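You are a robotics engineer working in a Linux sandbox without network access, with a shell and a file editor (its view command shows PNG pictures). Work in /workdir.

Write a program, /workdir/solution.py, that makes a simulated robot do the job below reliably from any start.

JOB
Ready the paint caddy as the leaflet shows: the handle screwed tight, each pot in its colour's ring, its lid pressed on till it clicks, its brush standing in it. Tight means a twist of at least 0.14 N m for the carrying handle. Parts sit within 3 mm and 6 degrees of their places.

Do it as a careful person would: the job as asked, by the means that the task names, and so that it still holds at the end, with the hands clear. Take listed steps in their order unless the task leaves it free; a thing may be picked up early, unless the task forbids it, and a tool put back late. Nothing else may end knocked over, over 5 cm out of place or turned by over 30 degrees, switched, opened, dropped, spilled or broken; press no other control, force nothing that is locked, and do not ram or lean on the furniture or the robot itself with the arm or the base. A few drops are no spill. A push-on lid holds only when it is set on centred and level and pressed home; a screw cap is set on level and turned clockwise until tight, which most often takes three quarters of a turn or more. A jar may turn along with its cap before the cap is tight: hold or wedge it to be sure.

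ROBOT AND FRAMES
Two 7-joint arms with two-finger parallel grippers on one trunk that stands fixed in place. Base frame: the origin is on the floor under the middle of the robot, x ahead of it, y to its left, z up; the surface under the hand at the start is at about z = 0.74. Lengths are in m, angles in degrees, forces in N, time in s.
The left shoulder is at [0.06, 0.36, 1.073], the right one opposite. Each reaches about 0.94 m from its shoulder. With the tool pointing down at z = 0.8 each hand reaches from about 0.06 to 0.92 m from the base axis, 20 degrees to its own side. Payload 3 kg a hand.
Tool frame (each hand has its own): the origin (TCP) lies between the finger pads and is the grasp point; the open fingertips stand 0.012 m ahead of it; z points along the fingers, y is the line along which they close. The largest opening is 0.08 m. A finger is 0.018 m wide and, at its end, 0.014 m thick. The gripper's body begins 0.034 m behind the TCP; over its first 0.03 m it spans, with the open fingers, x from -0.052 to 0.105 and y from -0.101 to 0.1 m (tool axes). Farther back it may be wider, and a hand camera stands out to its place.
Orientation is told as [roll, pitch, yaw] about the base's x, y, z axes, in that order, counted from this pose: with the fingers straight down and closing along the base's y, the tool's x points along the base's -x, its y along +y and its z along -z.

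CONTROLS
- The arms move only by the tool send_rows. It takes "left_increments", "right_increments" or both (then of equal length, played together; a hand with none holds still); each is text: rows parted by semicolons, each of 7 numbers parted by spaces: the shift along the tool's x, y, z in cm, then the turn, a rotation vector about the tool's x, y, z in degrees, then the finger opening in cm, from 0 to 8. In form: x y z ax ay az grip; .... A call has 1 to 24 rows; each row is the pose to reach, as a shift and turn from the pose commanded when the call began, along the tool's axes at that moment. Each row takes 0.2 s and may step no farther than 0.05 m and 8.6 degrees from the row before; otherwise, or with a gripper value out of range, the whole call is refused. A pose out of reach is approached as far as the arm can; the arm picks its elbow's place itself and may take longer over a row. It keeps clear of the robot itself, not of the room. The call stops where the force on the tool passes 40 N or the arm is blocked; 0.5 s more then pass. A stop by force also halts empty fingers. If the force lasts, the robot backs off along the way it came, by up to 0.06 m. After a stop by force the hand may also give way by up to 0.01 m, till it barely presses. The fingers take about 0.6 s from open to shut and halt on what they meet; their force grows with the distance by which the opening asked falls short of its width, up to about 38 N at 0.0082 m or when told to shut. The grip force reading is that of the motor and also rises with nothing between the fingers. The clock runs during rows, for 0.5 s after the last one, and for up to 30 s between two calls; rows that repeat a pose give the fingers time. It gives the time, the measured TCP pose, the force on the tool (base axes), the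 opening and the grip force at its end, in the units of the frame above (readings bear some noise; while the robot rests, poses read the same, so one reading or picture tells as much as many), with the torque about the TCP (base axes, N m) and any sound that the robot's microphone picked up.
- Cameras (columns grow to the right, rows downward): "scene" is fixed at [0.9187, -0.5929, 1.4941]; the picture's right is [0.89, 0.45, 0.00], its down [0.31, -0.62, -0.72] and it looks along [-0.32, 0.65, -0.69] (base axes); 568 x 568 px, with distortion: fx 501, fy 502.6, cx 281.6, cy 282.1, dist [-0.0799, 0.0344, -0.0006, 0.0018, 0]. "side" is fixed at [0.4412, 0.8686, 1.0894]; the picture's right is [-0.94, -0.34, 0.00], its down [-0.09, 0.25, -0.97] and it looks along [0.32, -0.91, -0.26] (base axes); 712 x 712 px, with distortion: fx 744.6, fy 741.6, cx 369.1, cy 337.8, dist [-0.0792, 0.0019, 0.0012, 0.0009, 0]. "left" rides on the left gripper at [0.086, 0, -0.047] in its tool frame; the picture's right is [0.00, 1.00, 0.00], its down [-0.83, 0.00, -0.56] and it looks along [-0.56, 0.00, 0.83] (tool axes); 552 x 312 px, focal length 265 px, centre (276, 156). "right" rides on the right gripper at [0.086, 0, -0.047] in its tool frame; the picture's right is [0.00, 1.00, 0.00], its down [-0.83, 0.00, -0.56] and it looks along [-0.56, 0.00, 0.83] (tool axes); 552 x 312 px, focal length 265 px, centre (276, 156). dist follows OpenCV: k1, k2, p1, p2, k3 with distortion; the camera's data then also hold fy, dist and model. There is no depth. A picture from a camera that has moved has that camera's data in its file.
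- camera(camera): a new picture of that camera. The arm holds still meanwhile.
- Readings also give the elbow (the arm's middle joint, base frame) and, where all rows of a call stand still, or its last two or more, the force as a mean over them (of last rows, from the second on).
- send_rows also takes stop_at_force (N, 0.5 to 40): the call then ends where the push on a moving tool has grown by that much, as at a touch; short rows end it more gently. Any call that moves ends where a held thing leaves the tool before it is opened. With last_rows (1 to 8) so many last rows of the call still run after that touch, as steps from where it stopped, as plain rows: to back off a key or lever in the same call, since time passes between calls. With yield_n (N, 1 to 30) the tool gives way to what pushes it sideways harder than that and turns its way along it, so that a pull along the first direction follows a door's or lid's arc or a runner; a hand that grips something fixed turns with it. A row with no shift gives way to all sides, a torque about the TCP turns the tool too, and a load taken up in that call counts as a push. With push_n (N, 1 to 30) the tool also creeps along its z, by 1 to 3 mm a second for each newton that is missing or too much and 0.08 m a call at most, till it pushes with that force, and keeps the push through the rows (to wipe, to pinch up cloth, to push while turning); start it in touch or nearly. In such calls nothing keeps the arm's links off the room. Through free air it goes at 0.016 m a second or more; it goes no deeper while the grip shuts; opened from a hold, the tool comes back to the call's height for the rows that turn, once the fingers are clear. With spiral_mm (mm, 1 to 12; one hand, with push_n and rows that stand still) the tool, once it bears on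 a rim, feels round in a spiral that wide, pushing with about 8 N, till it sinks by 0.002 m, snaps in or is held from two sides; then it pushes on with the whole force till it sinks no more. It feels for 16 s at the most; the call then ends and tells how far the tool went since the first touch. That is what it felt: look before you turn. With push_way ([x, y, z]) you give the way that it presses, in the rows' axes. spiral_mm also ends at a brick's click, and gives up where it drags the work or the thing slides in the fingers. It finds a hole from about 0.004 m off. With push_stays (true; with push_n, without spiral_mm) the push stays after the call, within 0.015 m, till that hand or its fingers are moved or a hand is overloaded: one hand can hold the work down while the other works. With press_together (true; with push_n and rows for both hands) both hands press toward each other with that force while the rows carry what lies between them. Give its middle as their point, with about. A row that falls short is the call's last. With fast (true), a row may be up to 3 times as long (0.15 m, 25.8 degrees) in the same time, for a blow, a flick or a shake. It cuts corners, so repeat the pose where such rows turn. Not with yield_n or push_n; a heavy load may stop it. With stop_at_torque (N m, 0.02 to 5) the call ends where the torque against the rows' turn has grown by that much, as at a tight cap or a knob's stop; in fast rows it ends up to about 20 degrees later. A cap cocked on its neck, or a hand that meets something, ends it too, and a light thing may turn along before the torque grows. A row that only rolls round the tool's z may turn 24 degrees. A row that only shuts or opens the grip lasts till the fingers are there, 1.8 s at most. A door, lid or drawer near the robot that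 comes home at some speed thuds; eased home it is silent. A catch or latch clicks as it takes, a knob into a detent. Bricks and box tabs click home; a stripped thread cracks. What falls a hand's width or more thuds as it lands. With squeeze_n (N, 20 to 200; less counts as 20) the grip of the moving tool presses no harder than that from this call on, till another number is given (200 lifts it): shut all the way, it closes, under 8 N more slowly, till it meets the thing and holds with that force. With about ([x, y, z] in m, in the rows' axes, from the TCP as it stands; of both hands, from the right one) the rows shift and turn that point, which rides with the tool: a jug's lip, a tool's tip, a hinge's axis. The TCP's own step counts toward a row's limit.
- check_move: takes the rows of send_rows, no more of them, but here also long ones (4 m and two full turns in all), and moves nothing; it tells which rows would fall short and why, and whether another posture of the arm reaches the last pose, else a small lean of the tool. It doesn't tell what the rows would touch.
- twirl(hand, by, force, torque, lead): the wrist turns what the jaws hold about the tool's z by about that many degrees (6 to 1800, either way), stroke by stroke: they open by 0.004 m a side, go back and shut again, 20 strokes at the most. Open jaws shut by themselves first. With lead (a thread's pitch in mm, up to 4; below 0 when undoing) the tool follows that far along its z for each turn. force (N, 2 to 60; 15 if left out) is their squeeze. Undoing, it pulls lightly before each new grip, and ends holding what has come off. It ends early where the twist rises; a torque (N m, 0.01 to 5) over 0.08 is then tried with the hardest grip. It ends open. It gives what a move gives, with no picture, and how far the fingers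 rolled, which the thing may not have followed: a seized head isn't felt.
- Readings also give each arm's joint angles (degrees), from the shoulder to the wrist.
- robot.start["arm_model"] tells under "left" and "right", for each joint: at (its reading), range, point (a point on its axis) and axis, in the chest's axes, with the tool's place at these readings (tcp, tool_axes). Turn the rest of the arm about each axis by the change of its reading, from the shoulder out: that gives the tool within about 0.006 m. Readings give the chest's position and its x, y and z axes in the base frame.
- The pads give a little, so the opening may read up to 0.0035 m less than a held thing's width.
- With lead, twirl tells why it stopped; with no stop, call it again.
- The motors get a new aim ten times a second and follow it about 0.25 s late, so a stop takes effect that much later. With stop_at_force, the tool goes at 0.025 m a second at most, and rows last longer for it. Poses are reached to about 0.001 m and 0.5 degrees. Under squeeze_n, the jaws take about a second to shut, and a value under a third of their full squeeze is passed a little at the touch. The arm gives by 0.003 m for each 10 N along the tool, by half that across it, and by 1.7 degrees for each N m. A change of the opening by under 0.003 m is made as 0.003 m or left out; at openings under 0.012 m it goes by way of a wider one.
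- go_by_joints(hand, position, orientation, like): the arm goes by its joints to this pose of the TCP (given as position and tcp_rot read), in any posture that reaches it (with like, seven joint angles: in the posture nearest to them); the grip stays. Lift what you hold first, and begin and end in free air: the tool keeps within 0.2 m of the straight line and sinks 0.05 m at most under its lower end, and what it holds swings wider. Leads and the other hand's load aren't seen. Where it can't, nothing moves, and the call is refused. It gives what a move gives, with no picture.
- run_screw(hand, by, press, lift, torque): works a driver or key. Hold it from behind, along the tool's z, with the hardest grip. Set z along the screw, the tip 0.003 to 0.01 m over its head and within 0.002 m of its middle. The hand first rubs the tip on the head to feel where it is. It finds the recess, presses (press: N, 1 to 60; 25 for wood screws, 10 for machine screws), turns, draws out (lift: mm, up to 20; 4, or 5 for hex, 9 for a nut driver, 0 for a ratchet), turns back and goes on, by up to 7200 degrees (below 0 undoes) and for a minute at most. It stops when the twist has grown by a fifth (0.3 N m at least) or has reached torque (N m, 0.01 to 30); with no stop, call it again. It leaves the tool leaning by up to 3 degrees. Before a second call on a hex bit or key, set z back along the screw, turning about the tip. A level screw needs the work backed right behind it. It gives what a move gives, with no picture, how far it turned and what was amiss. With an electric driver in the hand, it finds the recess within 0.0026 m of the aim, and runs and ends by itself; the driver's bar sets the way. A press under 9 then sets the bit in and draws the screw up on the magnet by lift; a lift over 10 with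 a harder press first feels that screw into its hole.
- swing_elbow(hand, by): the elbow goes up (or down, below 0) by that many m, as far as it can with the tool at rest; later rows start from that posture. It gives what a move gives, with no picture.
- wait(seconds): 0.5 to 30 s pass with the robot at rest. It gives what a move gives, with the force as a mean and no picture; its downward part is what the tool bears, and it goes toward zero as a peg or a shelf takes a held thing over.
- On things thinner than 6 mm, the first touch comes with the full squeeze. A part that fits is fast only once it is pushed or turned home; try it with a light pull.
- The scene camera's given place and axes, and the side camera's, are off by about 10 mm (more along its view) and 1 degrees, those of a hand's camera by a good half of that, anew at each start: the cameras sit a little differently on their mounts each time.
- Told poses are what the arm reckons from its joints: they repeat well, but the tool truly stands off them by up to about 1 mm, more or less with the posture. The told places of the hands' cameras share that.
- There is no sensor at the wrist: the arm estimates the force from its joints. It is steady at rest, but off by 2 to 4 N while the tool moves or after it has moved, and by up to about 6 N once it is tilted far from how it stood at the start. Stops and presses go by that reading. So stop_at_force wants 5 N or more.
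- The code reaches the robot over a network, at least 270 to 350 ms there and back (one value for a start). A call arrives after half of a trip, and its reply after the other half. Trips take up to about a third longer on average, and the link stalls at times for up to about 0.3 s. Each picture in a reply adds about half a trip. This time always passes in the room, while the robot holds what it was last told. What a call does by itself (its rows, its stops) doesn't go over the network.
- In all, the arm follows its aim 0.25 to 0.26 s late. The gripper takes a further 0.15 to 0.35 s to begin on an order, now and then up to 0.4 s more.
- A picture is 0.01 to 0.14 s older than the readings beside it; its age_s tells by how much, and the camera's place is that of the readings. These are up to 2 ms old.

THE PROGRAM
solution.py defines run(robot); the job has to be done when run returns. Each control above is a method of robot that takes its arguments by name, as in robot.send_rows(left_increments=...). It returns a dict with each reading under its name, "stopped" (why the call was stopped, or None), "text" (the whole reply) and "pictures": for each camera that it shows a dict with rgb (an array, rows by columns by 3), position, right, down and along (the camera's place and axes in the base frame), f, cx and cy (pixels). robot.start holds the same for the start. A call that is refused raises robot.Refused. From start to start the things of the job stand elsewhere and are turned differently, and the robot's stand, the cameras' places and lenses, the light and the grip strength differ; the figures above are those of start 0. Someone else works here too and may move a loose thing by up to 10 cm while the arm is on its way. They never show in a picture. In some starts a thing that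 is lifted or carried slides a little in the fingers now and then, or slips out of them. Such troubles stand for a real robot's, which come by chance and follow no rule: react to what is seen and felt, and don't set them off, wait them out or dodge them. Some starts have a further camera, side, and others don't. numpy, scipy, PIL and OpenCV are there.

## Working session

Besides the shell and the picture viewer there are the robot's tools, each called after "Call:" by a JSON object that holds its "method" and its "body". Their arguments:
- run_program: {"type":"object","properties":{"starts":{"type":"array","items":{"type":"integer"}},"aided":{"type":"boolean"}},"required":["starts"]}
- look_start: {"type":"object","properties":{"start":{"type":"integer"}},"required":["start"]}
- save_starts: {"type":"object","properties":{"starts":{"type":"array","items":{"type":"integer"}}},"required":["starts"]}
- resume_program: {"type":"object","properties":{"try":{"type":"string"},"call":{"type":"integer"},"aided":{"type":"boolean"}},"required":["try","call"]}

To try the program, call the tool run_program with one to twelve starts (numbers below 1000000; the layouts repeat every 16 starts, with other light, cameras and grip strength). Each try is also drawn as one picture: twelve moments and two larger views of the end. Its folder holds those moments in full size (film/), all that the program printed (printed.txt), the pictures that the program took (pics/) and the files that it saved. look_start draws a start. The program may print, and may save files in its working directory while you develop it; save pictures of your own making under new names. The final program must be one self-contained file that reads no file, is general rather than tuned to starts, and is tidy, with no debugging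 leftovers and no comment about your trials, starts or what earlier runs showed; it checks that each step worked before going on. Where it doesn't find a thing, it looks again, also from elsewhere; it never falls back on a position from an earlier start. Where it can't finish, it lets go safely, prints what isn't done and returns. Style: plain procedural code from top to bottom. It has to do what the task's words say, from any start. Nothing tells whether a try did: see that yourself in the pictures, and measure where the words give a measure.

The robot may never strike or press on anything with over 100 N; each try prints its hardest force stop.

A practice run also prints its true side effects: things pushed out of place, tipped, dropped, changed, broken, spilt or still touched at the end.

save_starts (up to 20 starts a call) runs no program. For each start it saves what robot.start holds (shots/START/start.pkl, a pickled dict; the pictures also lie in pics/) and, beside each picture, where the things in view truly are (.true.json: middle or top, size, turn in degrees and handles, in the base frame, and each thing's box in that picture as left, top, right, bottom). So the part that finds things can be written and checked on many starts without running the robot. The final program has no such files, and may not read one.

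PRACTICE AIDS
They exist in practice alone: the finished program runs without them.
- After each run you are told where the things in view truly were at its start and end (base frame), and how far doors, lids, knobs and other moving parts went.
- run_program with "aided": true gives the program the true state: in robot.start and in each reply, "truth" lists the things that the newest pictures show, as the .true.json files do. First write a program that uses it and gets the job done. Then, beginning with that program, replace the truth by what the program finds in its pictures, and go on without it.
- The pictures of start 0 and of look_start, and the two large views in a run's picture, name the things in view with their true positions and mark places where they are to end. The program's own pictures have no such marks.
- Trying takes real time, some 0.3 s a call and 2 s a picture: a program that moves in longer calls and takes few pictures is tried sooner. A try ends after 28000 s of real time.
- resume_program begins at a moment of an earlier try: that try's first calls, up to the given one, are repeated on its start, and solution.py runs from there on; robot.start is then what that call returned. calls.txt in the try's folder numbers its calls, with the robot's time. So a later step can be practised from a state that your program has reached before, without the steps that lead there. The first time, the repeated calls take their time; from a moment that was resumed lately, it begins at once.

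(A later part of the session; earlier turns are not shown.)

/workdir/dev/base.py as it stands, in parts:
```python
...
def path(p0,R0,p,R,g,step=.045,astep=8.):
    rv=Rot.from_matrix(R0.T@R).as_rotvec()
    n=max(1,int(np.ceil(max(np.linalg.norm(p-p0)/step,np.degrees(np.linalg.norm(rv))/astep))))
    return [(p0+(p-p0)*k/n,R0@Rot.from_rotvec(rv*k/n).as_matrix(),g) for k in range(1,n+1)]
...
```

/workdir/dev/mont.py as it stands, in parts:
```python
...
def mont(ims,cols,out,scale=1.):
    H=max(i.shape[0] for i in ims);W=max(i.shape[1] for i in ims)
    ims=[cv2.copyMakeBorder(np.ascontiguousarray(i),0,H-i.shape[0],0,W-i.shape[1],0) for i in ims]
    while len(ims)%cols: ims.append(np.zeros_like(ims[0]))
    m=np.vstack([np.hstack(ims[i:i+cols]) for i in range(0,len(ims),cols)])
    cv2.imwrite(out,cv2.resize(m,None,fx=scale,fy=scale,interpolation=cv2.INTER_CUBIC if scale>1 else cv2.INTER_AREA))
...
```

```bash
cd /workdir && cat dev/geo1.py && cat dev/e5.py && cat dev/mont.py && ls shots/0 shots/0/pics && cat shots/0/pics/000_left.true.json | head -80
```

```text
import pickle,numpy as np,cv2
from scipy.spatial.transform import Rotation as Rot
from scipy.optimize import least_squares
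from scipy.ndimage import map_coordinates
L=pickle.load(open('runs/002_start1/log.pkl','rb'))
P={t:list(r['pictures'].values())[0] for t,r in L[1:] if r['pictures']}
def cam(p,d):
    R=np.array([p['right'],p['down'],p['along']]).T
    return p['position']+R@d[:3],R@Rot.from_rotvec(d[3:6]).as_matrix()
def proj(p,d,X):
    c,R=cam(p,d); q=(X-c)@R
    return q[...,:2]/q[...,2:]*p['f']+[p['cx']-OFF,p['cy']-OFF]
def back(p,d,uv,z):
    c,R=cam(p,d); v=np.c_[(uv-[p['cx']-OFF,p['cy']-OFF])/p['f'],np.ones(len(uv))]@R.T
    return c+v*((z-c[2])/v[:,2])[:,None]
OFF=.5
def score(rgb,c):
    r,g,b=[rgb[...,i].astype(float) for i in range(3)]
    return {'red':(r-2*g+b)/(r+20),'blue':(b-r)/(b+20),'yellow':(2*g-r-b)/(r+20)}[c]
if __name__=='__main__':
  d=np.zeros(6)
  init={}
  p=P['b0']
  for c,uv in dict(yellow=(242,85),blue=(350,80),red=(295,159)).items(): init[c]=back(p,d,np.array([uv]),.77)[0]
  print(init)
  x=np.r_[np.zeros(6),[v for c in init for v in init[c][:2]],.77,.0325,.027]
  a=np.linspace(0,2*np.pi,72,endpoint=False); U=np.c_[np.cos(a),np.sin(a),0*a]
  def pts(x,k,j): return np.r_[x[6+2*k:8+2*k],x[12]]+U*x[13+j]
  for rng in(14,8,4,2,2):
    obs=[]
    for t in['b0','b1','b2','b3','b4','h0','h1','h2','p0']:
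        p=P[t]
        for k,c in enumerate(init):
            sc=score(p['rgb'],c)
            for j in(0,1):
                X=pts(x,k,j); uv=proj(p,x,X); tg=np.roll(uv,-1,0)-np.roll(uv,1,0); n=np.c_[tg[:,1],-tg[:,0]]; n/=np.linalg.norm(n,axis=1)[:,None]
                if np.mean(np.sum(n*(uv-uv.mean(0)),1))*(1-2*j)<0:n=-n
                s=np.arange(-rng-1,rng+1.01,.25); q=uv[:,None]+n[:,None]*s[:,None]
                pr=map_coordinates(sc,[q[...,1],q[...,0]],order=1,cval=np.nan)
                g=pr[:,:-6]-pr[:,6:]; ok=np.isfinite(g).all(1); g=np.nan_to_num(g)
                i=g.argmax(1); ok&=g.max(1)>.1
                w=np.clip(g-.6*g.max(1)[:,None],0,None); e=(w*s[3:-3]).sum(1)/(w.sum(1)+1e-9)
                if ok.sum()>10: obs.append((t,k,j,ok,uv+n*e[:,None],n))
    def res(x): return np.concatenate([np.sum((proj(P[t],x,pts(x,k,j))-e)*n,1)[ok] for t,k,j,ok,e,n in obs]+[x[:3]/.02,x[3:6]/.05])
    x=least_squares(res,x,loss='soft_l1',f_scale=.5,x_scale='jac').x
    print(np.round(x,4),np.std(res(x)))
  for t,k,j,ok,e,n in obs:
      r=np.sum((proj(P[t],x,pts(x,k,j))-e)*n,1)[ok]; print(t,k,j,ok.sum(),round(r.mean(),2),round(r.std(),2),end=' | ')
  C=x[6:12].reshape(3,2); m=C.mean(0); Rz=Rot.from_euler('z',-152,degrees=True).as_matrix()[:2,:2]
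  print('\n',m,np.linalg.norm(C-m,axis=1),(C-[.675,.139])@Rz.T,(m-[.675,.139])@Rz.T, [np.linalg.norm(C[i]-C[i-1]) for i in range(3)])
  np.save('dev/x1.npy',x)
def go(h,p,yaw,lean,g=None,step=.045,tag='',hold=0,**kw):
    p0=S[h][0]; y0,l0=S[h+'a']; p=np.array(p,float)
    n=max(1,int(np.ceil(max(np.linalg.norm(p-p0)/step,np.hypot(yaw-y0,lean-l0)/8))))
    ps=[(p0+(p-p0)*k/n,attitude(y0+(yaw-y0)*k/n,l0+(lean-l0)*k/n),S[h+'g'] if g is None else g) for k in range(1,n+1)]
    S[h+'a']=(yaw,lean)
    return send(h,ps+[ps[-1]]*hold,tag,**kw)
def run(robot):
    init(robot); S['lefta']=(robot.start['left_tcp_rot'][2],0)
    try:
        h='left'
        go(h,[.68,.15,1.02],-60,0)
        P=np.array([.615,.394,.79]); up=np.array([0,0,1.])
        go(h,[.615,.394,1.02],0,-20,g=.07); go(h,P+.05*up,0,-20); pic(h,'pot pre'); go(h,P,0,-20,step=.02); pic(h,'pot at')
        go(h,P,0,-20,g=0,tag='grip'); pic(h,'pot gripped'); tr('yellow paint pot')
        go(h,P+.1*up,0,-20); tr('yellow paint pot')
        Q=np.array([.652,.0986,.79+.026])
        go(h,[.55,.2,.89],30,-20); go(h,[.6,.05,.89],60,-20); go(h,Q+.012*up,60,-20); pic(h,'pot over'); tr('yellow paint pot')
        go(h,Q-.035*up,60,-20,step=.003,stop_at_force=8,tag='down'); pic(h,'pot down'); tr('yellow paint pot'); tr('paint caddy block')
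        p=S[h][0]; go(h,p,60,-20,g=.07); pic(h,'pot free'); tr('yellow paint pot')
        go(h,p+[-.02,-.035,.07],60,-20); pic(h,'pot after')
        P=np.array([.621,-.088,.762])
        go(h,[.6,0,.93],80,-20); go(h,P+.15*up,-70,-20); go(h,P+.05*up,-70,-20); pic(h,'lid pre'); go(h,P,-70,-20,step=.02,stop_at_force=10); pic(h,'lid at')
        go(h,P,-70,-20,g=0,tag='grip'); pic(h,'lid gripped'); tr('yellow funnel lid')
        go(h,P+.2*up,-70,-20); go(h,[.6,0,.96],60,-20); Q[2]=.84; go(h,[.6,.02,.86],60,-20); go(h,Q,60,-20); pic(h,'lid over'); tr('yellow funnel lid')
        go(h,Q-.04*up,60,-20,step=.003,stop_at_force=6,tag='down'); pic(h,'lid down'); tr('yellow funnel lid')
        for k in range(8):
            go(h,S[h][0]-.0015*up,60,-20,hold=2,tag='press'); pic(h,'press%d'%k if k in(3,7) else 'x'); tr('yellow funnel lid')
        p=meas(h)[0]; go(h,p,60,-20); go(h,p,60,-20,g=.075); pic(h,'lid free'); tr('yellow funnel lid');tr('yellow paint pot')
        go(h,p+[-.02,-.035,.07],60,-20); pic(h,'lid after')
        P=np.array([.637,-.185,.866])
        go(h,[.6,0,.97],0,-20,g=.04); go(h,P+.1*up,-30,-20); go(h,P+.05*up,-30,-20); pic(h,'br pre'); go(h,P,-30,-20,step=.02); pic(h,'br at')
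        go(h,P,-30,-20,g=0,tag='grip'); pic(h,'br gripped'); tr('stubby yellow brush')
        go(h,P+.1*up,-30,-20,step=.02); pic(h,'br lifted');tr('stubby yellow brush'); Q[2]=.96; go(h,Q,60,-20); pic(h,'br over'); pic('side','br over');tr('stubby yellow brush')
        go(h,Q-.1*up,60,-20,step=.005,stop_at_force=6,tag='down'); pic(h,'br down'); tr('stubby yellow brush')
        p=meas(h)[0]; go(h,p,60,-20,g=.04); go(h,p+[-.02,-.035,.07],60,-20); pic(h,'br after');tr('stubby yellow brush')
    finally: save()
import sys,pickle,cv2,numpy as np
def mont(ims,cols,out,scale=1.):
    H=max(i.shape[0] for i in ims);W=max(i.shape[1] for i in ims)
    ims=[cv2.copyMakeBorder(np.ascontiguousarray(i),0,H-i.shape[0],0,W-i.shape[1],0) for i in ims]
    while len(ims)%cols: ims.append(np.zeros_like(ims[0]))
    m=np.vstack([np.hstack(ims[i:i+cols]) for i in range(0,len(ims),cols)])
    cv2.imwrite(out,cv2.resize(m,None,fx=scale,fy=scale,interpolation=cv2.INTER_CUBIC if scale>1 else cv2.INTER_AREA))
if __name__=='__main__':
    L=pickle.load(open(sys.argv[1]+'/log.pkl','rb'))
    cams=sys.argv[2].split(','); ims=[]
    tags=sys.argv[5].split(',') if len(sys.argv)>5 else None
    for k,(tag,r) in enumerate(L):
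        if k==0: continue
        for c,p in r.get('pictures',{}).items():
            if c in cams and (tags is None or any(tag.startswith(t) for t in tags)):
                im=p['rgb'][:,:,::-1].copy(); cv2.putText(im,f'{k} {tag}',(3,14),0,.5,(255,0,255),1); ims.append(im)
    mont(ims,int(sys.argv[3]),'/workdir/dev/v.png',float(sys.argv[4]))
shots/0:
pics
start.pkl

shots/0/pics:
000_left.json
000_left.png
000_left.true.json
000_right.json
000_right.png
000_right.true.json
000_scene.json
000_scene.png
000_scene.true.json
000_side.json
000_side.png
000_side.true.json
{"time_s": 0.0, "things": [{"name": "paint caddy block", "centre": [0.69, 0.083, 0.762], "size": [0.19, 0.175, 0.044], "yaw": 152.0, "tilt": 0, "foot_top_z": [0.74, 0.784], "box": [129, 27, 280, 182]}, {"name": "red paint pot", "centre": [0.729, 0.407, 0.771], "size": [0.048, 0.048, 0.055], "yaw": 114.0, "tilt": 0, "foot_top_z": [0.744, 0.799], "box": [390, 121, 437, 165]}, {"name": "stubby red brush", "centre": [0.826, -0.234, 0.811], "size": [0.013, 0.013, 0.135], "yaw": -88.0, "tilt": 0, "foot_top_z": [0.744, 0.879], "box": [0, 193, 30, 223]}, {"name": "yellow paint pot", "centre": [0.675, 0.344, 0.771], "size": [0.048, 0.048, 0.055], "yaw": -100.0, "tilt": 0, "foot_top_z": [0.744, 0.799], "box": [357, 88, 403, 134]}, {"name": "stubby yellow brush", "centre": [0.676, -0.24, 0.811], "size": [0.013, 0.013, 0.135], "yaw": -88.0, "tilt": 0, "foot_top_z": [0.744, 0.879]}, {"name": "blue paint pot", "centre": [0.844, 0.411, 0.771], "size": [0.048, 0.048, 0.055], "yaw": -100.0, "tilt": 0, "foot_top_z": [0.744, 0.799], "box": [378, 178, 417, 218]}, {"name": "stubby blue brush", "centre": [0.751, -0.237, 0.811], "size": [0.013, 0.013, 0.135], "yaw": -88.0, "tilt": 0, "foot_top_z": [0.744, 0.879]}, {"name": "carrying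 handle", "centre": [0.822, 0.314, 0.819], "size": [0.034, 0.034, 0.151], "yaw": 80.0, "tilt": 0, "foot_top_z": [0.744, 0.895], "box": [334, 177, 373, 252]}, {"name": "red funnel lid", "centre": [0.747, -0.134, 0.755], "size": [0.056, 0.056, 0.022], "yaw": 92.0, "tilt": 0, "foot_top_z": [0.744, 0.766], "box": [54, 129, 98, 164]}, {"name": "yellow funnel lid", "centre": [0.662, -0.142, 0.755], "size": [0.056, 0.056, 0.022], "yaw": 92.0, "tilt": 0, "foot_top_z": [0.744, 0.766], "box": [20, 76, 71, 117]}, {"name": "blue funnel lid", "centre": [0.833, -0.134, 0.755], "size": [0.056, 0.056, 0.022], "yaw": 92.0, "tilt": 0, "foot_top_z": [0.744, 0.766], "box": [76, 171, 115, 202]}, {"name": "lid and brush tray", "centre": [0.749, -0.179, 0.764], "size": [0.21, 0.27, 0.049], "yaw": -88.0, "tilt": 0, "foot_top_z": [0.74, 0.789], "box": [0, 59, 140, 207]}, {"name": "paint pot tray", "centre": [0.751, 0.376, 0.749], "size": [0.21, 0.27, 0.018], "yaw": -100.0, "tilt": 0, "foot_top_z": [0.74, 0.758], "box": [305, 53, 489, 210]}]}
```

View /workdir/start0/pics/000_scene.png

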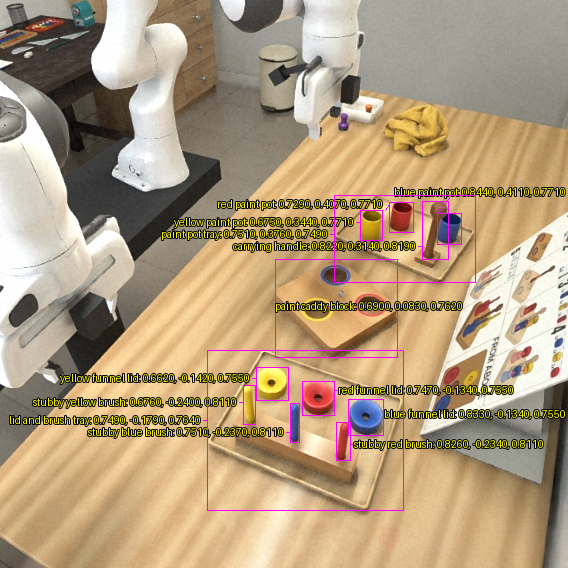

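```bash
cd /workdir && python3 dev/mont.py runs/008_start1 left 4 0.85; python3 - <<'E'
import pickle
for r in ['002','003','004','005','006','008','009']:
    try:
        L=pickle.load(open(f'runs/{r}_start1/log.pkl','rb'))
        print(r,[(k,t) for k,(t,x) in enumerate(L) if x.get('pictures')])
    except Exception as e: print(r,e)
E
```

```text
002 [(0, 'start'), (2, 'b0'), (4, 'b1'), (6, 'b2'), (8, 'b3'), (10, 'b4'), (13, 'h0'), (15, 'h1'), (17, 'h2'), (19, 'p0'), (21, 'p1'), (24, 'l0'), (26, 'l1'), (28, 'l2'), (30, 'l3'), (31, ''), (32, '')]
003 [(0, 'start'), (3, 'pre'), (5, 'gripped'), (7, 'lifted'), (9, 'over'), (11, 'over2'), (12, 'over2'), (14, 'down'), (15, 'down'), (17, 'turn'), (19, 'turn'), (21, 'turn'), (23, 'turn'), (25, 'twirl'), (27, 'twirl'), (29, 'twirl'), (32, 'end')]
004 [(0, 'start'), (2, 'twirl'), (4, 'twirl'), (6, 'twirl'), (11, 'twirl'), (13, 'twirl'), (15, 'twirl'), (17, 'twirl'), (19, 'twirl'), (21, 'twirl'), (23, 'twirl'), (25, 'twirl'), (28, 'end')]
005 [(0, 'start'), (9, ''), (17, ''), (25, ''), (33, ''), (41, ''), (49, ''), (57, ''), (65, ''), (73, ''), (81, ''), (89, ''), (97, ''), (105, ''), (113, ''), (121, ''), (129, ''), (137, ''), (145, ''), (153, ''), (161, ''), (169, ''), (177, ''), (185, ''), (193, ''), (201, ''), (209, ''), (217, ''), (225, ''), (233, ''), (241, ''), (244, 'end')]
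006 [(0, 'start'), (5, ''), (8, ''), (11, ''), (14, ''), (17, ''), (20, ''), (23, ''), (26, ''), (29, ''), (32, ''), (35, ''), (38, ''), (41, ''), (44, ''), (47, ''), (50, ''), (53, ''), (56, ''), (59, ''), (62, ''), (65, ''), (68, ''), (71, ''), (74, ''), (77, ''), (80, ''), (83, ''), (86, ''), (89, ''), (92, ''), (95, ''), (98, ''), (101, ''), (104, ''), (107, ''), (110, ''), (113, ''), (116, ''), (119, 'end')]
008 [(0, 'start'), (4, 'pot pre'), (6, 'pot at'), (8, 'pot gripped'), (13, 'pot over'), (15, 'pot down'), (17, 'pot free'), (19, 'pot after'), (23, 'lid pre'), (25, 'lid at'), (27, 'lid gripped'), (32, 'lid over'), (34, 'lid down'), (36, 'x'), (38, 'x'), (40, 'x'), (42, 'press3'), (44, 'x'), (46, 'x'), (48, 'x'), (50, 'press7'), (53, 'lid free'), (55, 'lid after')]
009 [(0, 'start'), (5, 'br pre'), (7, 'br at'), (9, 'br gripped'), (11, 'br lifted'), (13, 'br over'), (14, 'br over'), (16, 'br down'), (19, 'br after'), (21, 'top')]
```

View /workdir/dev/v.png

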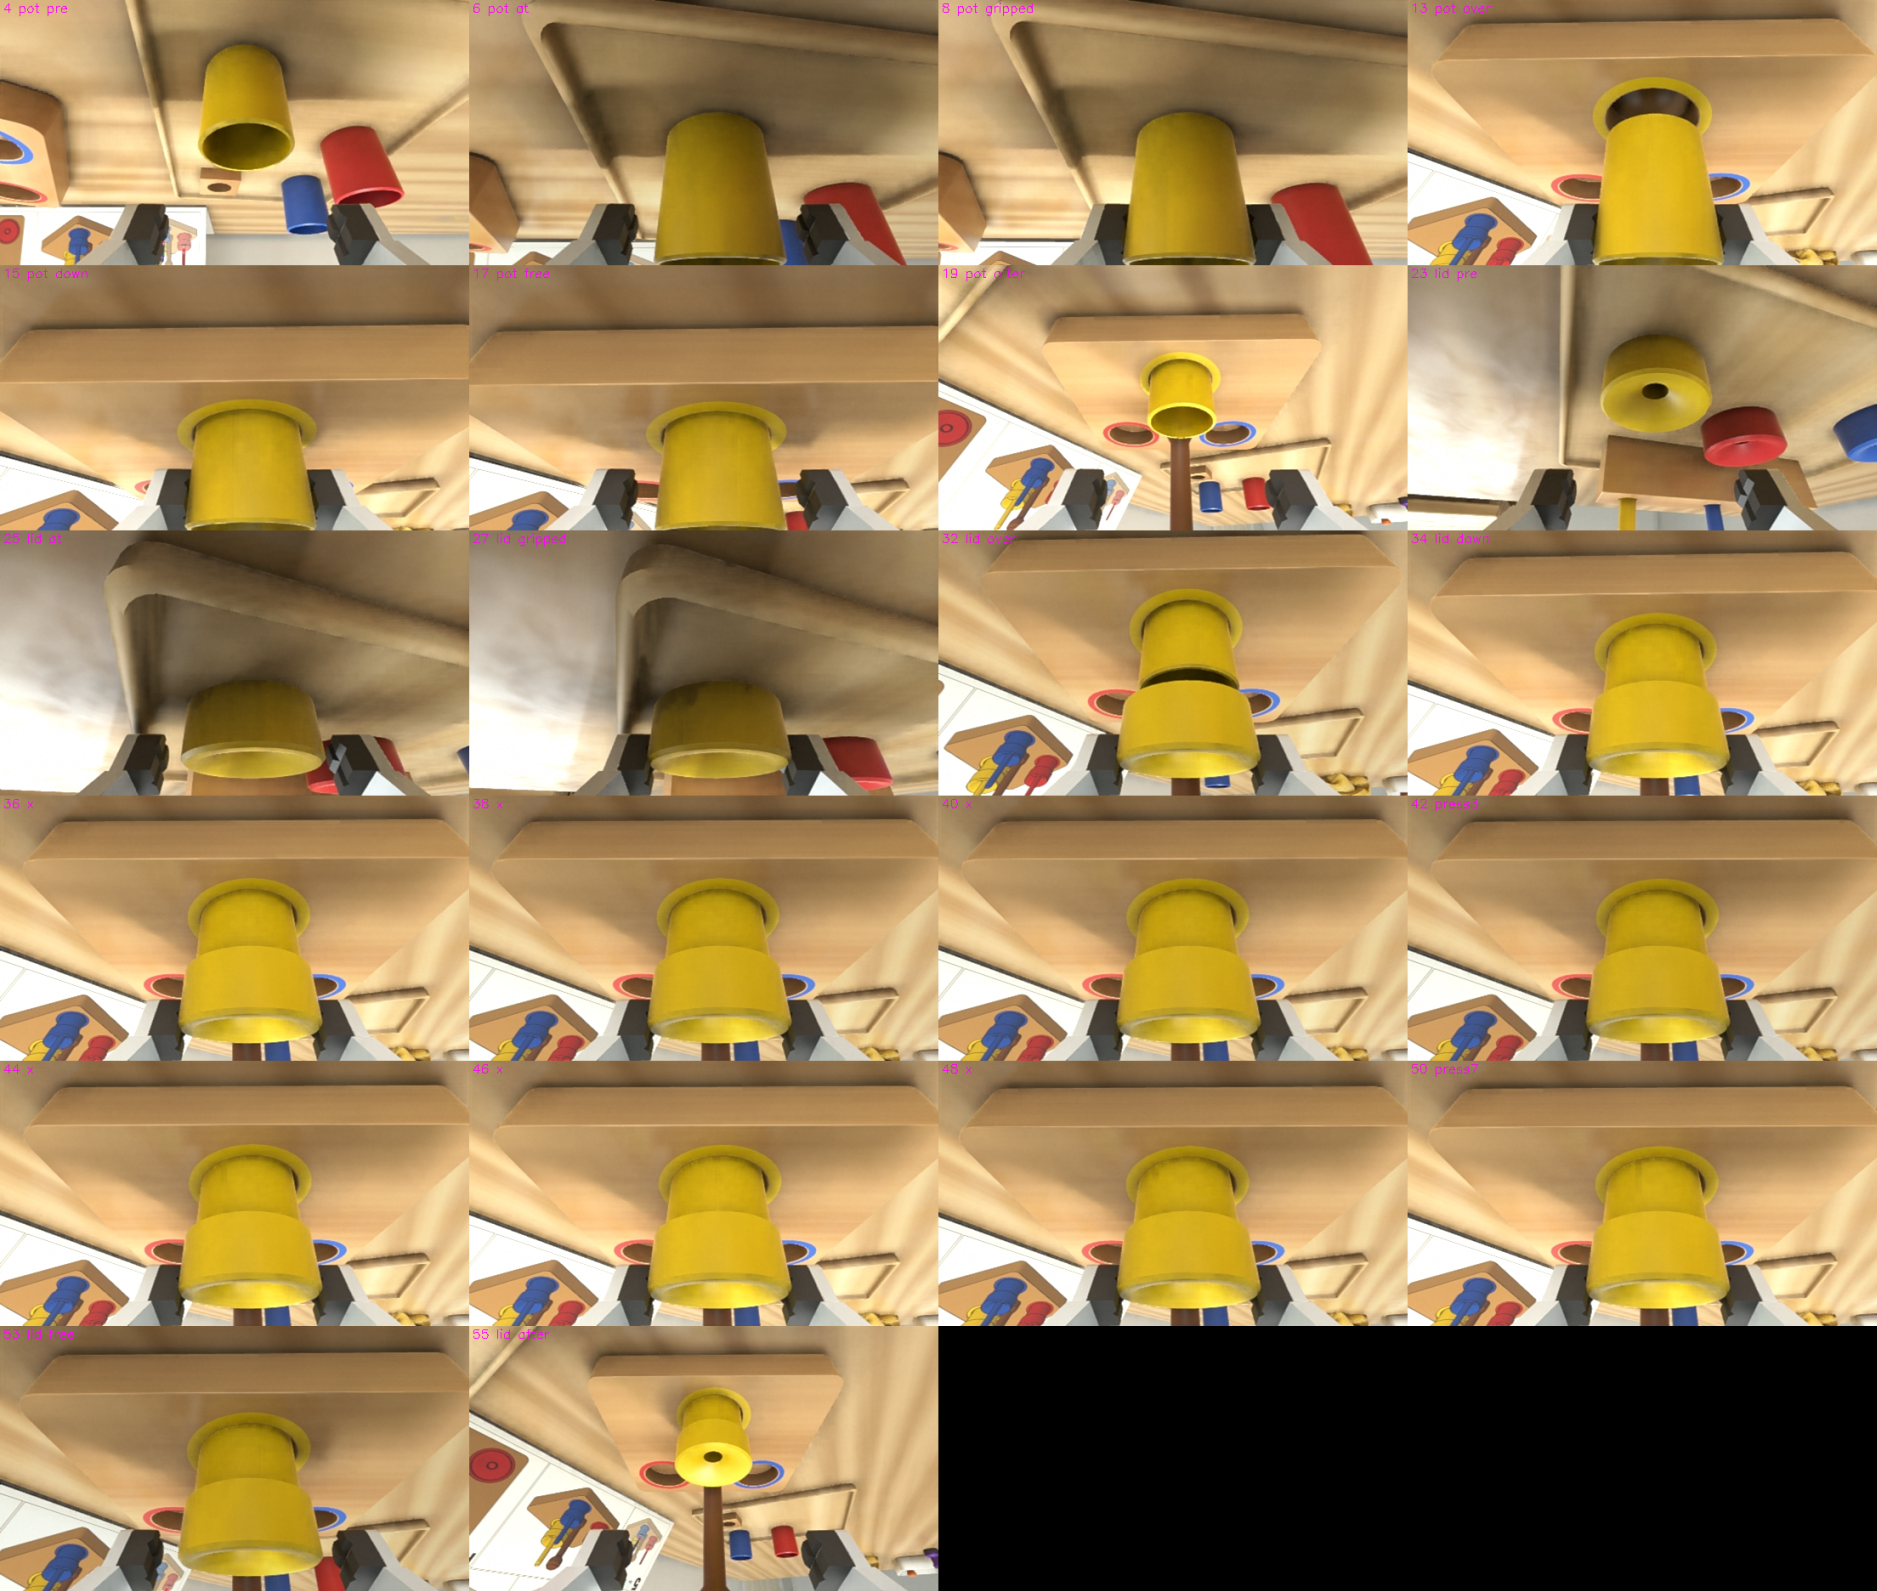

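```bash
cd /workdir && python3 - <<'E'
import pickle,sys,cv2
sys.path.insert(0,'dev')
from mont import mont
ims=[]
for r,tags in (('009',['br','top']),('003',['pre','gripped','lifted','over','down']),('002',['b0','h0','h1','p0','l0','l1'])):
    L=pickle.load(open(f'runs/{r}_start1/log.pkl','rb'))
    for k,(t,x) in enumerate(L):
        if k and any(t.startswith(a) for a in tags) and 'left' in x.get('pictures',{}):
            im=x['pictures']['left']['rgb'][:,:,::-1].copy(); cv2.putText(im,f'{r} {k} {t}',(3,14),0,.5,(255,0,255),1); ims.append(im)
mont(ims,4,'dev/v.png',.85)
E
```

```text
(no output)
```

View /workdir/dev/v.png

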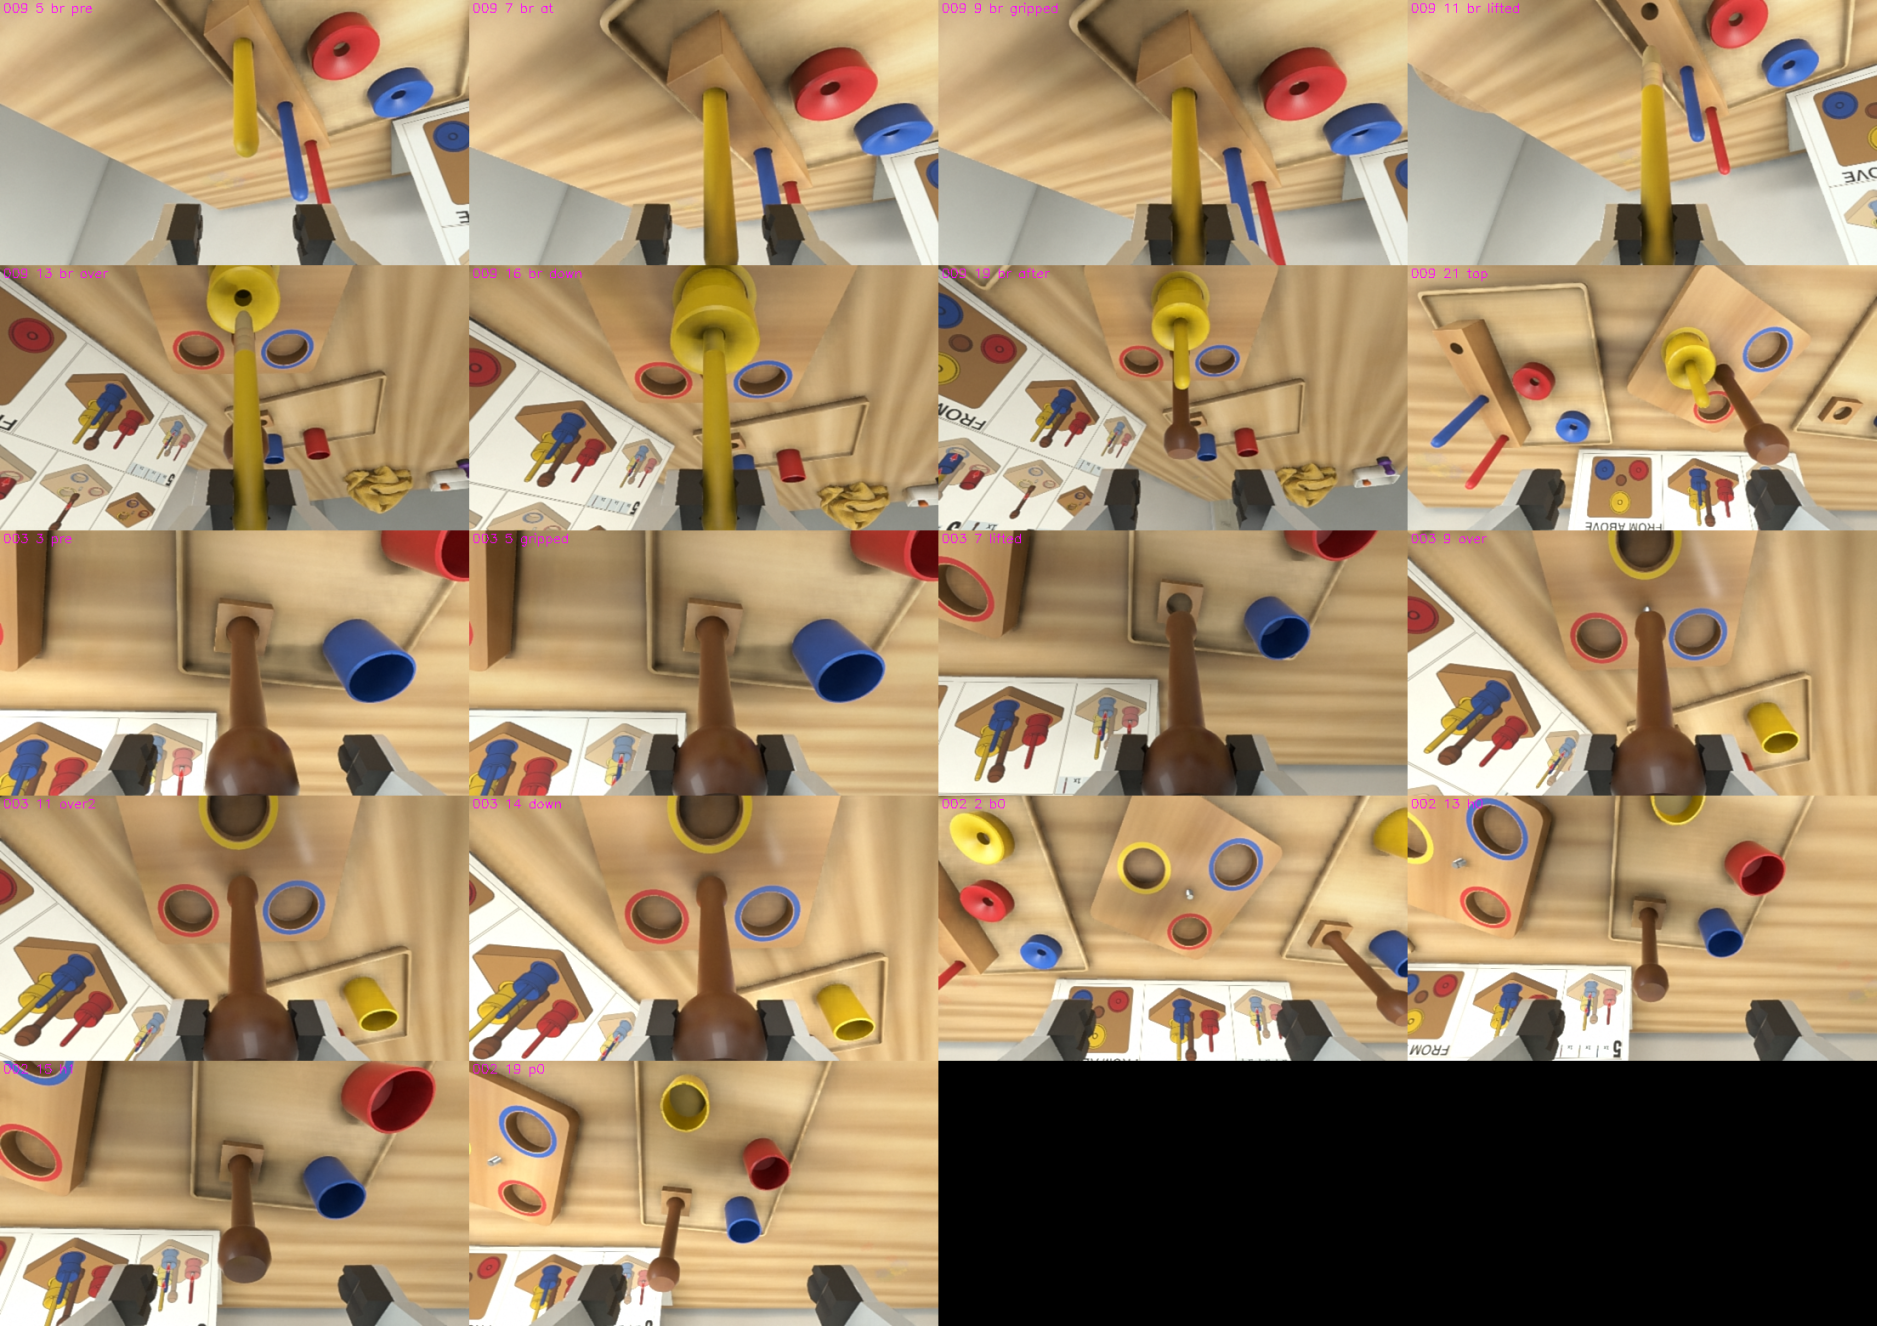

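```bash
cd /workdir && cat > dev/col.py <<'E'
import pickle,json,numpy as np,cv2
def feats(rgb):
    L=np.log(cv2.GaussianBlur(rgb.astype(np.float32),(0,0),.7)+8)
    return np.dstack([L[...,0]-L[...,1],L[...,1]-L[...,2],L.mean(2)])
W,H=900,900
plot=np.full((H,2*W,3),255,np.uint8)
def dot(k,a,b,c): cv2.circle(plot,(int(k*W+330+a*330),int(H-330-b*260)),1,c,-1)
rng=np.random.default_rng(0)
for i in range(56):
    s=pickle.load(open(f'shots/{i}/start.pkl','rb'))
    for cam in('left','right'):
        F=feats(s['pictures'][cam]['rgb']); T=json.load(open(f'shots/{i}/pics/000_{cam}.true.json'))['things']
        A=F[:230].reshape(-1,3); wood=A[(A[:,1]>.12)&(A[:,1]<.7)&(A[:,0]>0)&(A[:,0]<.4)]; w=np.median(wood,0)
        if i%4==0: print(i,cam,np.round(w,2),np.round(np.exp(w[2])))
        for p in A[rng.integers(len(A),size=60)]: dot(0,*p[:2],(150,150,150)); dot(1,*(p-w)[:2],(150,150,150))
        for t in T:
            if 'box' not in t: continue
            l,tp,r,b=t['box']; n=t['name']
            c=(0,0,255) if 'red' in n else (0,200,220) if 'yellow' in n else (255,0,0) if 'blue' in n else (0,60,110) if 'handle' in n else None
            if c is None or 'brush' in n or l<2 or tp<2 or r>550 or b>230: continue
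            if 'handle' in n:
                B=F[tp:b,l:r].reshape(-1,3); B=B[B[:,2]<np.percentile(B[:,2],12)]
            else:
                B=F[tp+(b-tp)//4:b-(b-tp)//4,l+(r-l)//4:r-(r-l)//4].reshape(-1,3)
            for p in B[rng.integers(len(B),size=25)]: dot(0,*p[:2],c); dot(1,*(p-w)[:2],c)
for k in(0,1):
    for a in np.arange(-1,1.6,.5): cv2.line(plot,(int(k*W+330+a*330),0),(int(k*W+330+a*330),H),(200,200,200) if a else (0,0,0))
for b in np.arange(-1,2.1,.5): cv2.line(plot,(0,int(H-330-b*260)),(2*W,int(H-330-b*260)),(200,200,200) if b else (0,0,0))
cv2.imwrite('dev/v.png',plot)
E
python3 dev/col.py
```

```text
0 left [0.24 0.35 5.09] 162.0
0 right [0.2  0.32 5.24] 188.0
4 left [0.26 0.33 5.11] 166.0
4 right [0.18 0.28 4.88] 132.0
8 left [0.13 0.24 5.23] 186.0
8 right [0.17 0.25 5.27] 194.0
12 left [0.16 0.34 5.14] 171.0
12 right [0.21 0.35 5.16] 174.0
16 left [0.18 0.29 5.22] 185.0
16 right [0.2  0.32 5.11] 166.0
20 left [0.17 0.28 5.15] 172.0
20 right [0.2  0.28 5.29] 197.0
24 left [0.19 0.3  5.2 ] 181.0
24 right [0.17 0.27 5.21] 182.0
28 left [0.23 0.36 5.1 ] 165.0
28 right [0.19 0.32 5.13] 170.0
32 left [0.19 0.35 5.3 ] 199.0
32 right [0.19 0.35 5.04] 154.0
36 left [0.28 0.36 5.21] 184.0
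36 right [0.17 0.32 5.19] 179.0
40 left [0.19 0.3  5.18] 177.0
40 right [0.15 0.25 5.21] 183.0
44 left [0.21 0.3  4.91] 136.0
44 right [0.22 0.29 5.15] 173.0
48 left [0.17 0.27 5.14] 170.0
48 right [0.21 0.29 4.94] 140.0
52 left [0.16 0.28 5.24] 188.0
52 right [0.21 0.3  5.09] 162.0
```

View /workdir/dev/v.png

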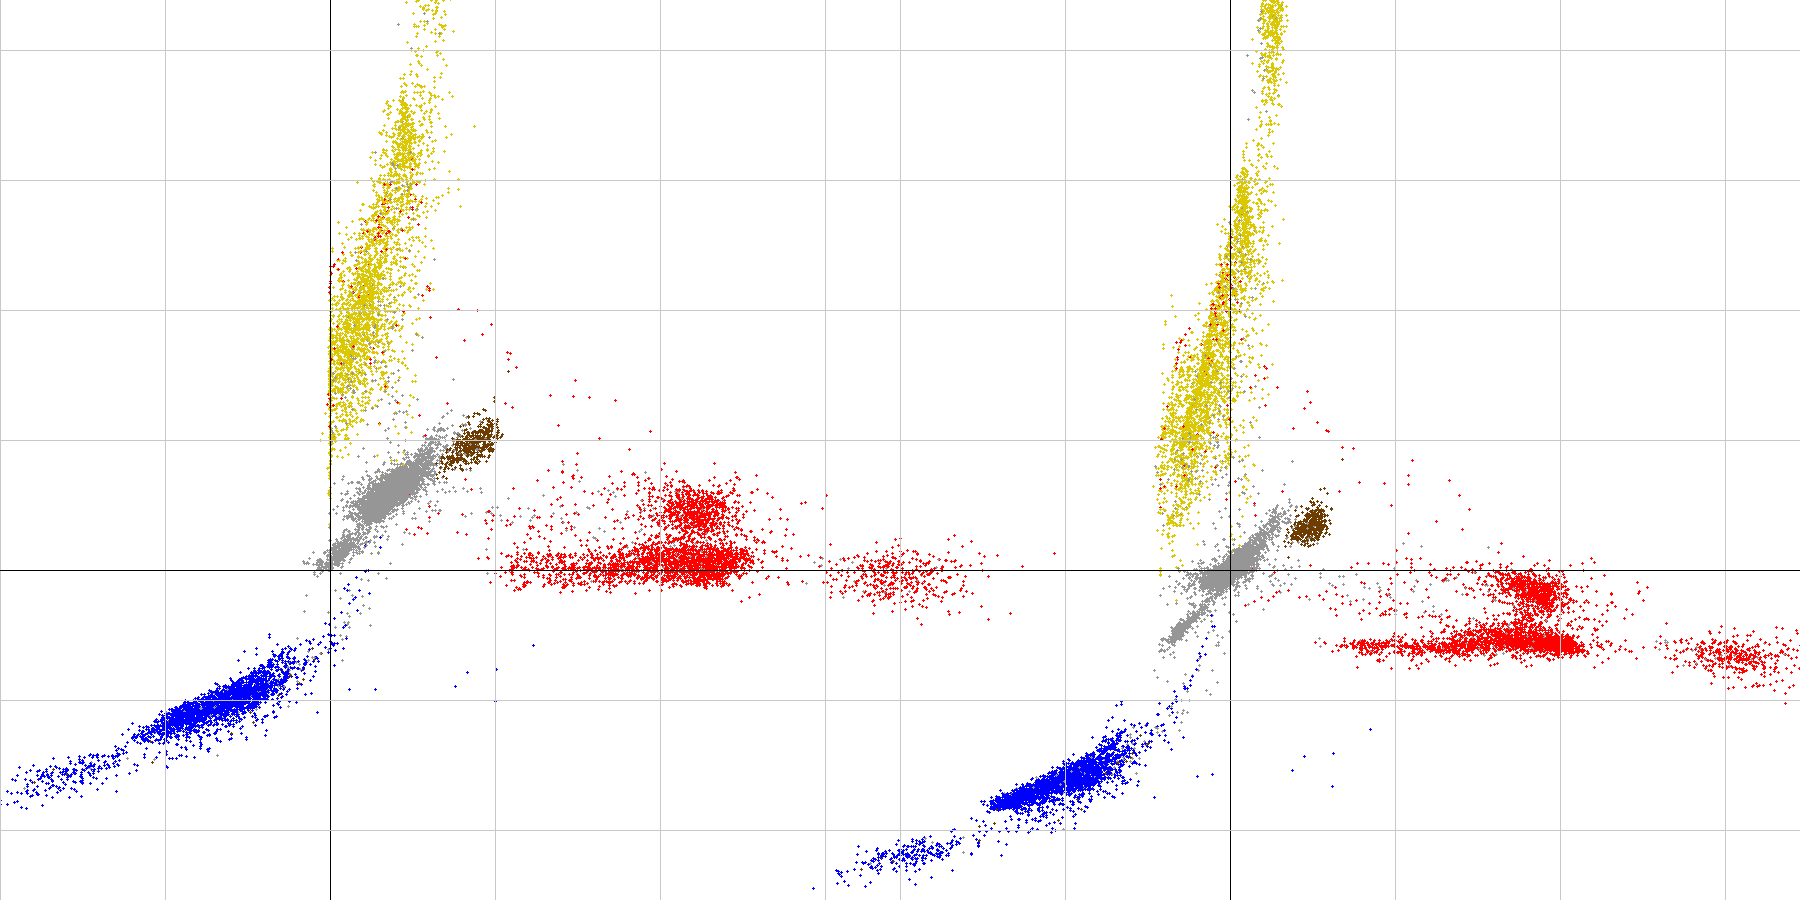

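```bash
cd /workdir && python3 - <<'E'
import pickle,sys,cv2,numpy as np
sys.path.insert(0,'dev')
from mont import mont
L=pickle.load(open('runs/008_start1/log.pkl','rb'))
L3=pickle.load(open('runs/003_start1/log.pkl','rb'))
L9=pickle.load(open('runs/009_start1/log.pkl','rb'))
ims=[L[13][1]['pictures']['left']['rgb'][80:240,200:380],L[55][1]['pictures']['left']['rgb'][100:260,190:370],L3[9][1]['pictures']['left']['rgb'][60:220,190:370],L9[13][1]['pictures']['left']['rgb'][0:160,190:370],L[23][1]['pictures']['left']['rgb'][70:230,200:380],L3[7][1]['pictures']['left']['rgb'][40:200,200:380]]
mont([cv2.resize(i[:,:,::-1],None,fx=3.4,fy=3.4,interpolation=cv2.INTER_NEAREST) for i in ims],3,'dev/v.png',1)
print(ims[0][100,20:36]); print(ims[2][120,68:84])
print({k:v for k,v in L[13][1]['pictures']['left'].items() if k!='rgb'})
print({k:v for k,v in L[0][1]['pictures']['scene'].items() if k!='rgb'})
E
grep -v "^ *truth" runs/006_start1/printed.txt | cut -c1-230 | sed -n 1,200p | awk 'NR%5==0' | head -30
```

```text
[[195 152 102]
 [191 148  99]
 [190 146  98]
 [187 144  97]
 [185 143  95]
 [184 142  95]
 [181 139  93]
 [179 137  91]
 [178 136  90]
 [177 136  89]
 [176 135  84]
 [186 143  79]
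 [220 175  91]
 [224 179  77]
 [217 174  61]
 [215 173  53]]
[[193 158 110]
 [195 160 113]
 [198 164 116]
 [201 167 119]
 [203 170 121]
 [206 173 124]
 [207 174 127]
 [207 176 128]
 [209 178 130]
 [211 180 133]
 [214 183 136]
 [213 177 132]
 [175 134  92]
 [141  96  56]
 [129  82  45]
 [125  78  43]]
{'position': array([0.6022, 0.0154, 0.8436]), 'right': array([-0.8659,  0.5003,  0.0058]), 'down': array([0.2981, 0.5067, 0.809 ]), 'along': array([ 0.4017,  0.7021, -0.5878]), 'f': 264.9, 'cx': 276.0, 'cy': 156.0, 'age_s': 0.027}
 left t 136.7 err mm [-0.2 -0.2  0. ] deg [-0.03  0.22  0.1 ] F [0.2, 0.4, -1.4] T [-0.11, 0.08, 0.01] open 0.0325 28.5 stop None J [12.4, 29.7, 6.7, 102.4, -4.4, 48.3, 1.2]
k1 T 0.030 F [-3.33, 1.29, 12.47] lag 0.32 cmd -22.00 handle 175.0 block 151.0 rel 24.0
 left t 154.9 err mm [ 0.2 -0.3  7.7] deg [-0.05 -0.31  0.3 ] F [-3.3, 0.6, 10.1] T [0.13, -0.18, 0.16] open 0.0325 28.5 stop None J [11.1, 29.8, 8.0, 102.6, -5.4, 47.7, -6.0]
k6 T 0.110 F [-2.66, 0.99, 10.17] lag 0.18 cmd -32.00 handle 164.0 block 151.0 rel 13.0
 left t 171.8 err mm [ 0.  -0.4  7.4] deg [-0.11 -0.3   0.1 ] F [-2.2, 0.6, 10.3] T [-0.07, -0.13, 0.0] open 0.0325 28.2 stop None J [9.6, 30.0, 9.8, 102.6, -6.6, 47.8, -15.4]
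k11 T 0.210 F [-1.9, 1.04, 10.67] lag 0.54 cmd -42.00 handle 155.0 block 151.0 rel 4.0
 left t 188.8 err mm [ 0.  -0.4  7.1] deg [-0.09 -0.35  0.5 ] F [-1.5, 1.0, 10.8] T [-0.17, 0.27, 0.31] open 0.0325 28.4 stop None J [8.1, 30.1, 11.5, 102.6, -7.7, 47.7, -24.2]
k16 T 0.270 F [-1.68, 2.97, 10.1] lag 0.49 cmd -52.00 handle 145.0 block 151.0 rel -6.0
 left t 205.7 err mm [ 0.4 -0.6  6.9] deg [-0.17 -0.11  1.1 ] F [-1.4, 0.6, 10.5] T [-0.28, -0.12, 0.78] open 0.0325 27.9 stop None J [6.5, 30.4, 13.2, 102.3, -8.7, 48.1, -33.1]
k21 T 0.490 F [-0.22, 1.75, 9.11] lag 0.82 cmd -62.00 handle 141.0 block 151.0 rel -10.0
 left t 222.7 err mm [ 0.1 -0.8  5.7] deg [-0.16 -0.39  1.2 ] F [-0.7, 0.0, 8.9] T [-0.09, -0.04, 0.63] open 0.0333 27.8 stop None J [5.0, 30.6, 14.9, 102.6, -10.1, 47.7, -42.1]
k26 T 0.510 F [0.8, -0.58, 7.74] lag 0.72 cmd -72.00 handle 141.0 block 151.0 rel -10.0
 left t 239.5 err mm [-0.1  0.   4.7] deg [-0.23 -0.36  0.8 ] F [0.6, -0.6, 6.5] T [-0.25, -0.02, 0.41] open 0.0329 27.8 stop None J [3.3, 30.9, 16.7, 102.6, -11.3, 47.8, -51.8]
k31 T 0.080 F [1.3, 0.14, 4.69] lag 0.30 cmd -82.00 handle 141.0 block 151.0 rel -10.0
 left t 256.3 err mm [-0.1 -0.2  4. ] deg [ 0.01 -0.3   1.6 ] F [1.9, 0.8, 5.0] T [-0.25, 0.18, 0.7] open 0.0325 28.1 stop None J [2.0, 31.2, 18.2, 102.5, -12.7, 48.0, -60.2]
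 left t 264.9 err mm [-0.8  0.4 -0.2] deg [-0.1 -0.2  0. ] F [0.7, 0.1, -2.4] T [-0.04, -0.1, 0.16] open 0.08 0.0 stop None J [0.5, 26.4, 20.2, 101.2, -10.9, 54.1, -64.9]Traceback (most recent call last):
  File "<stdin>", line 11, in <module>
KeyError: 'scene'
```

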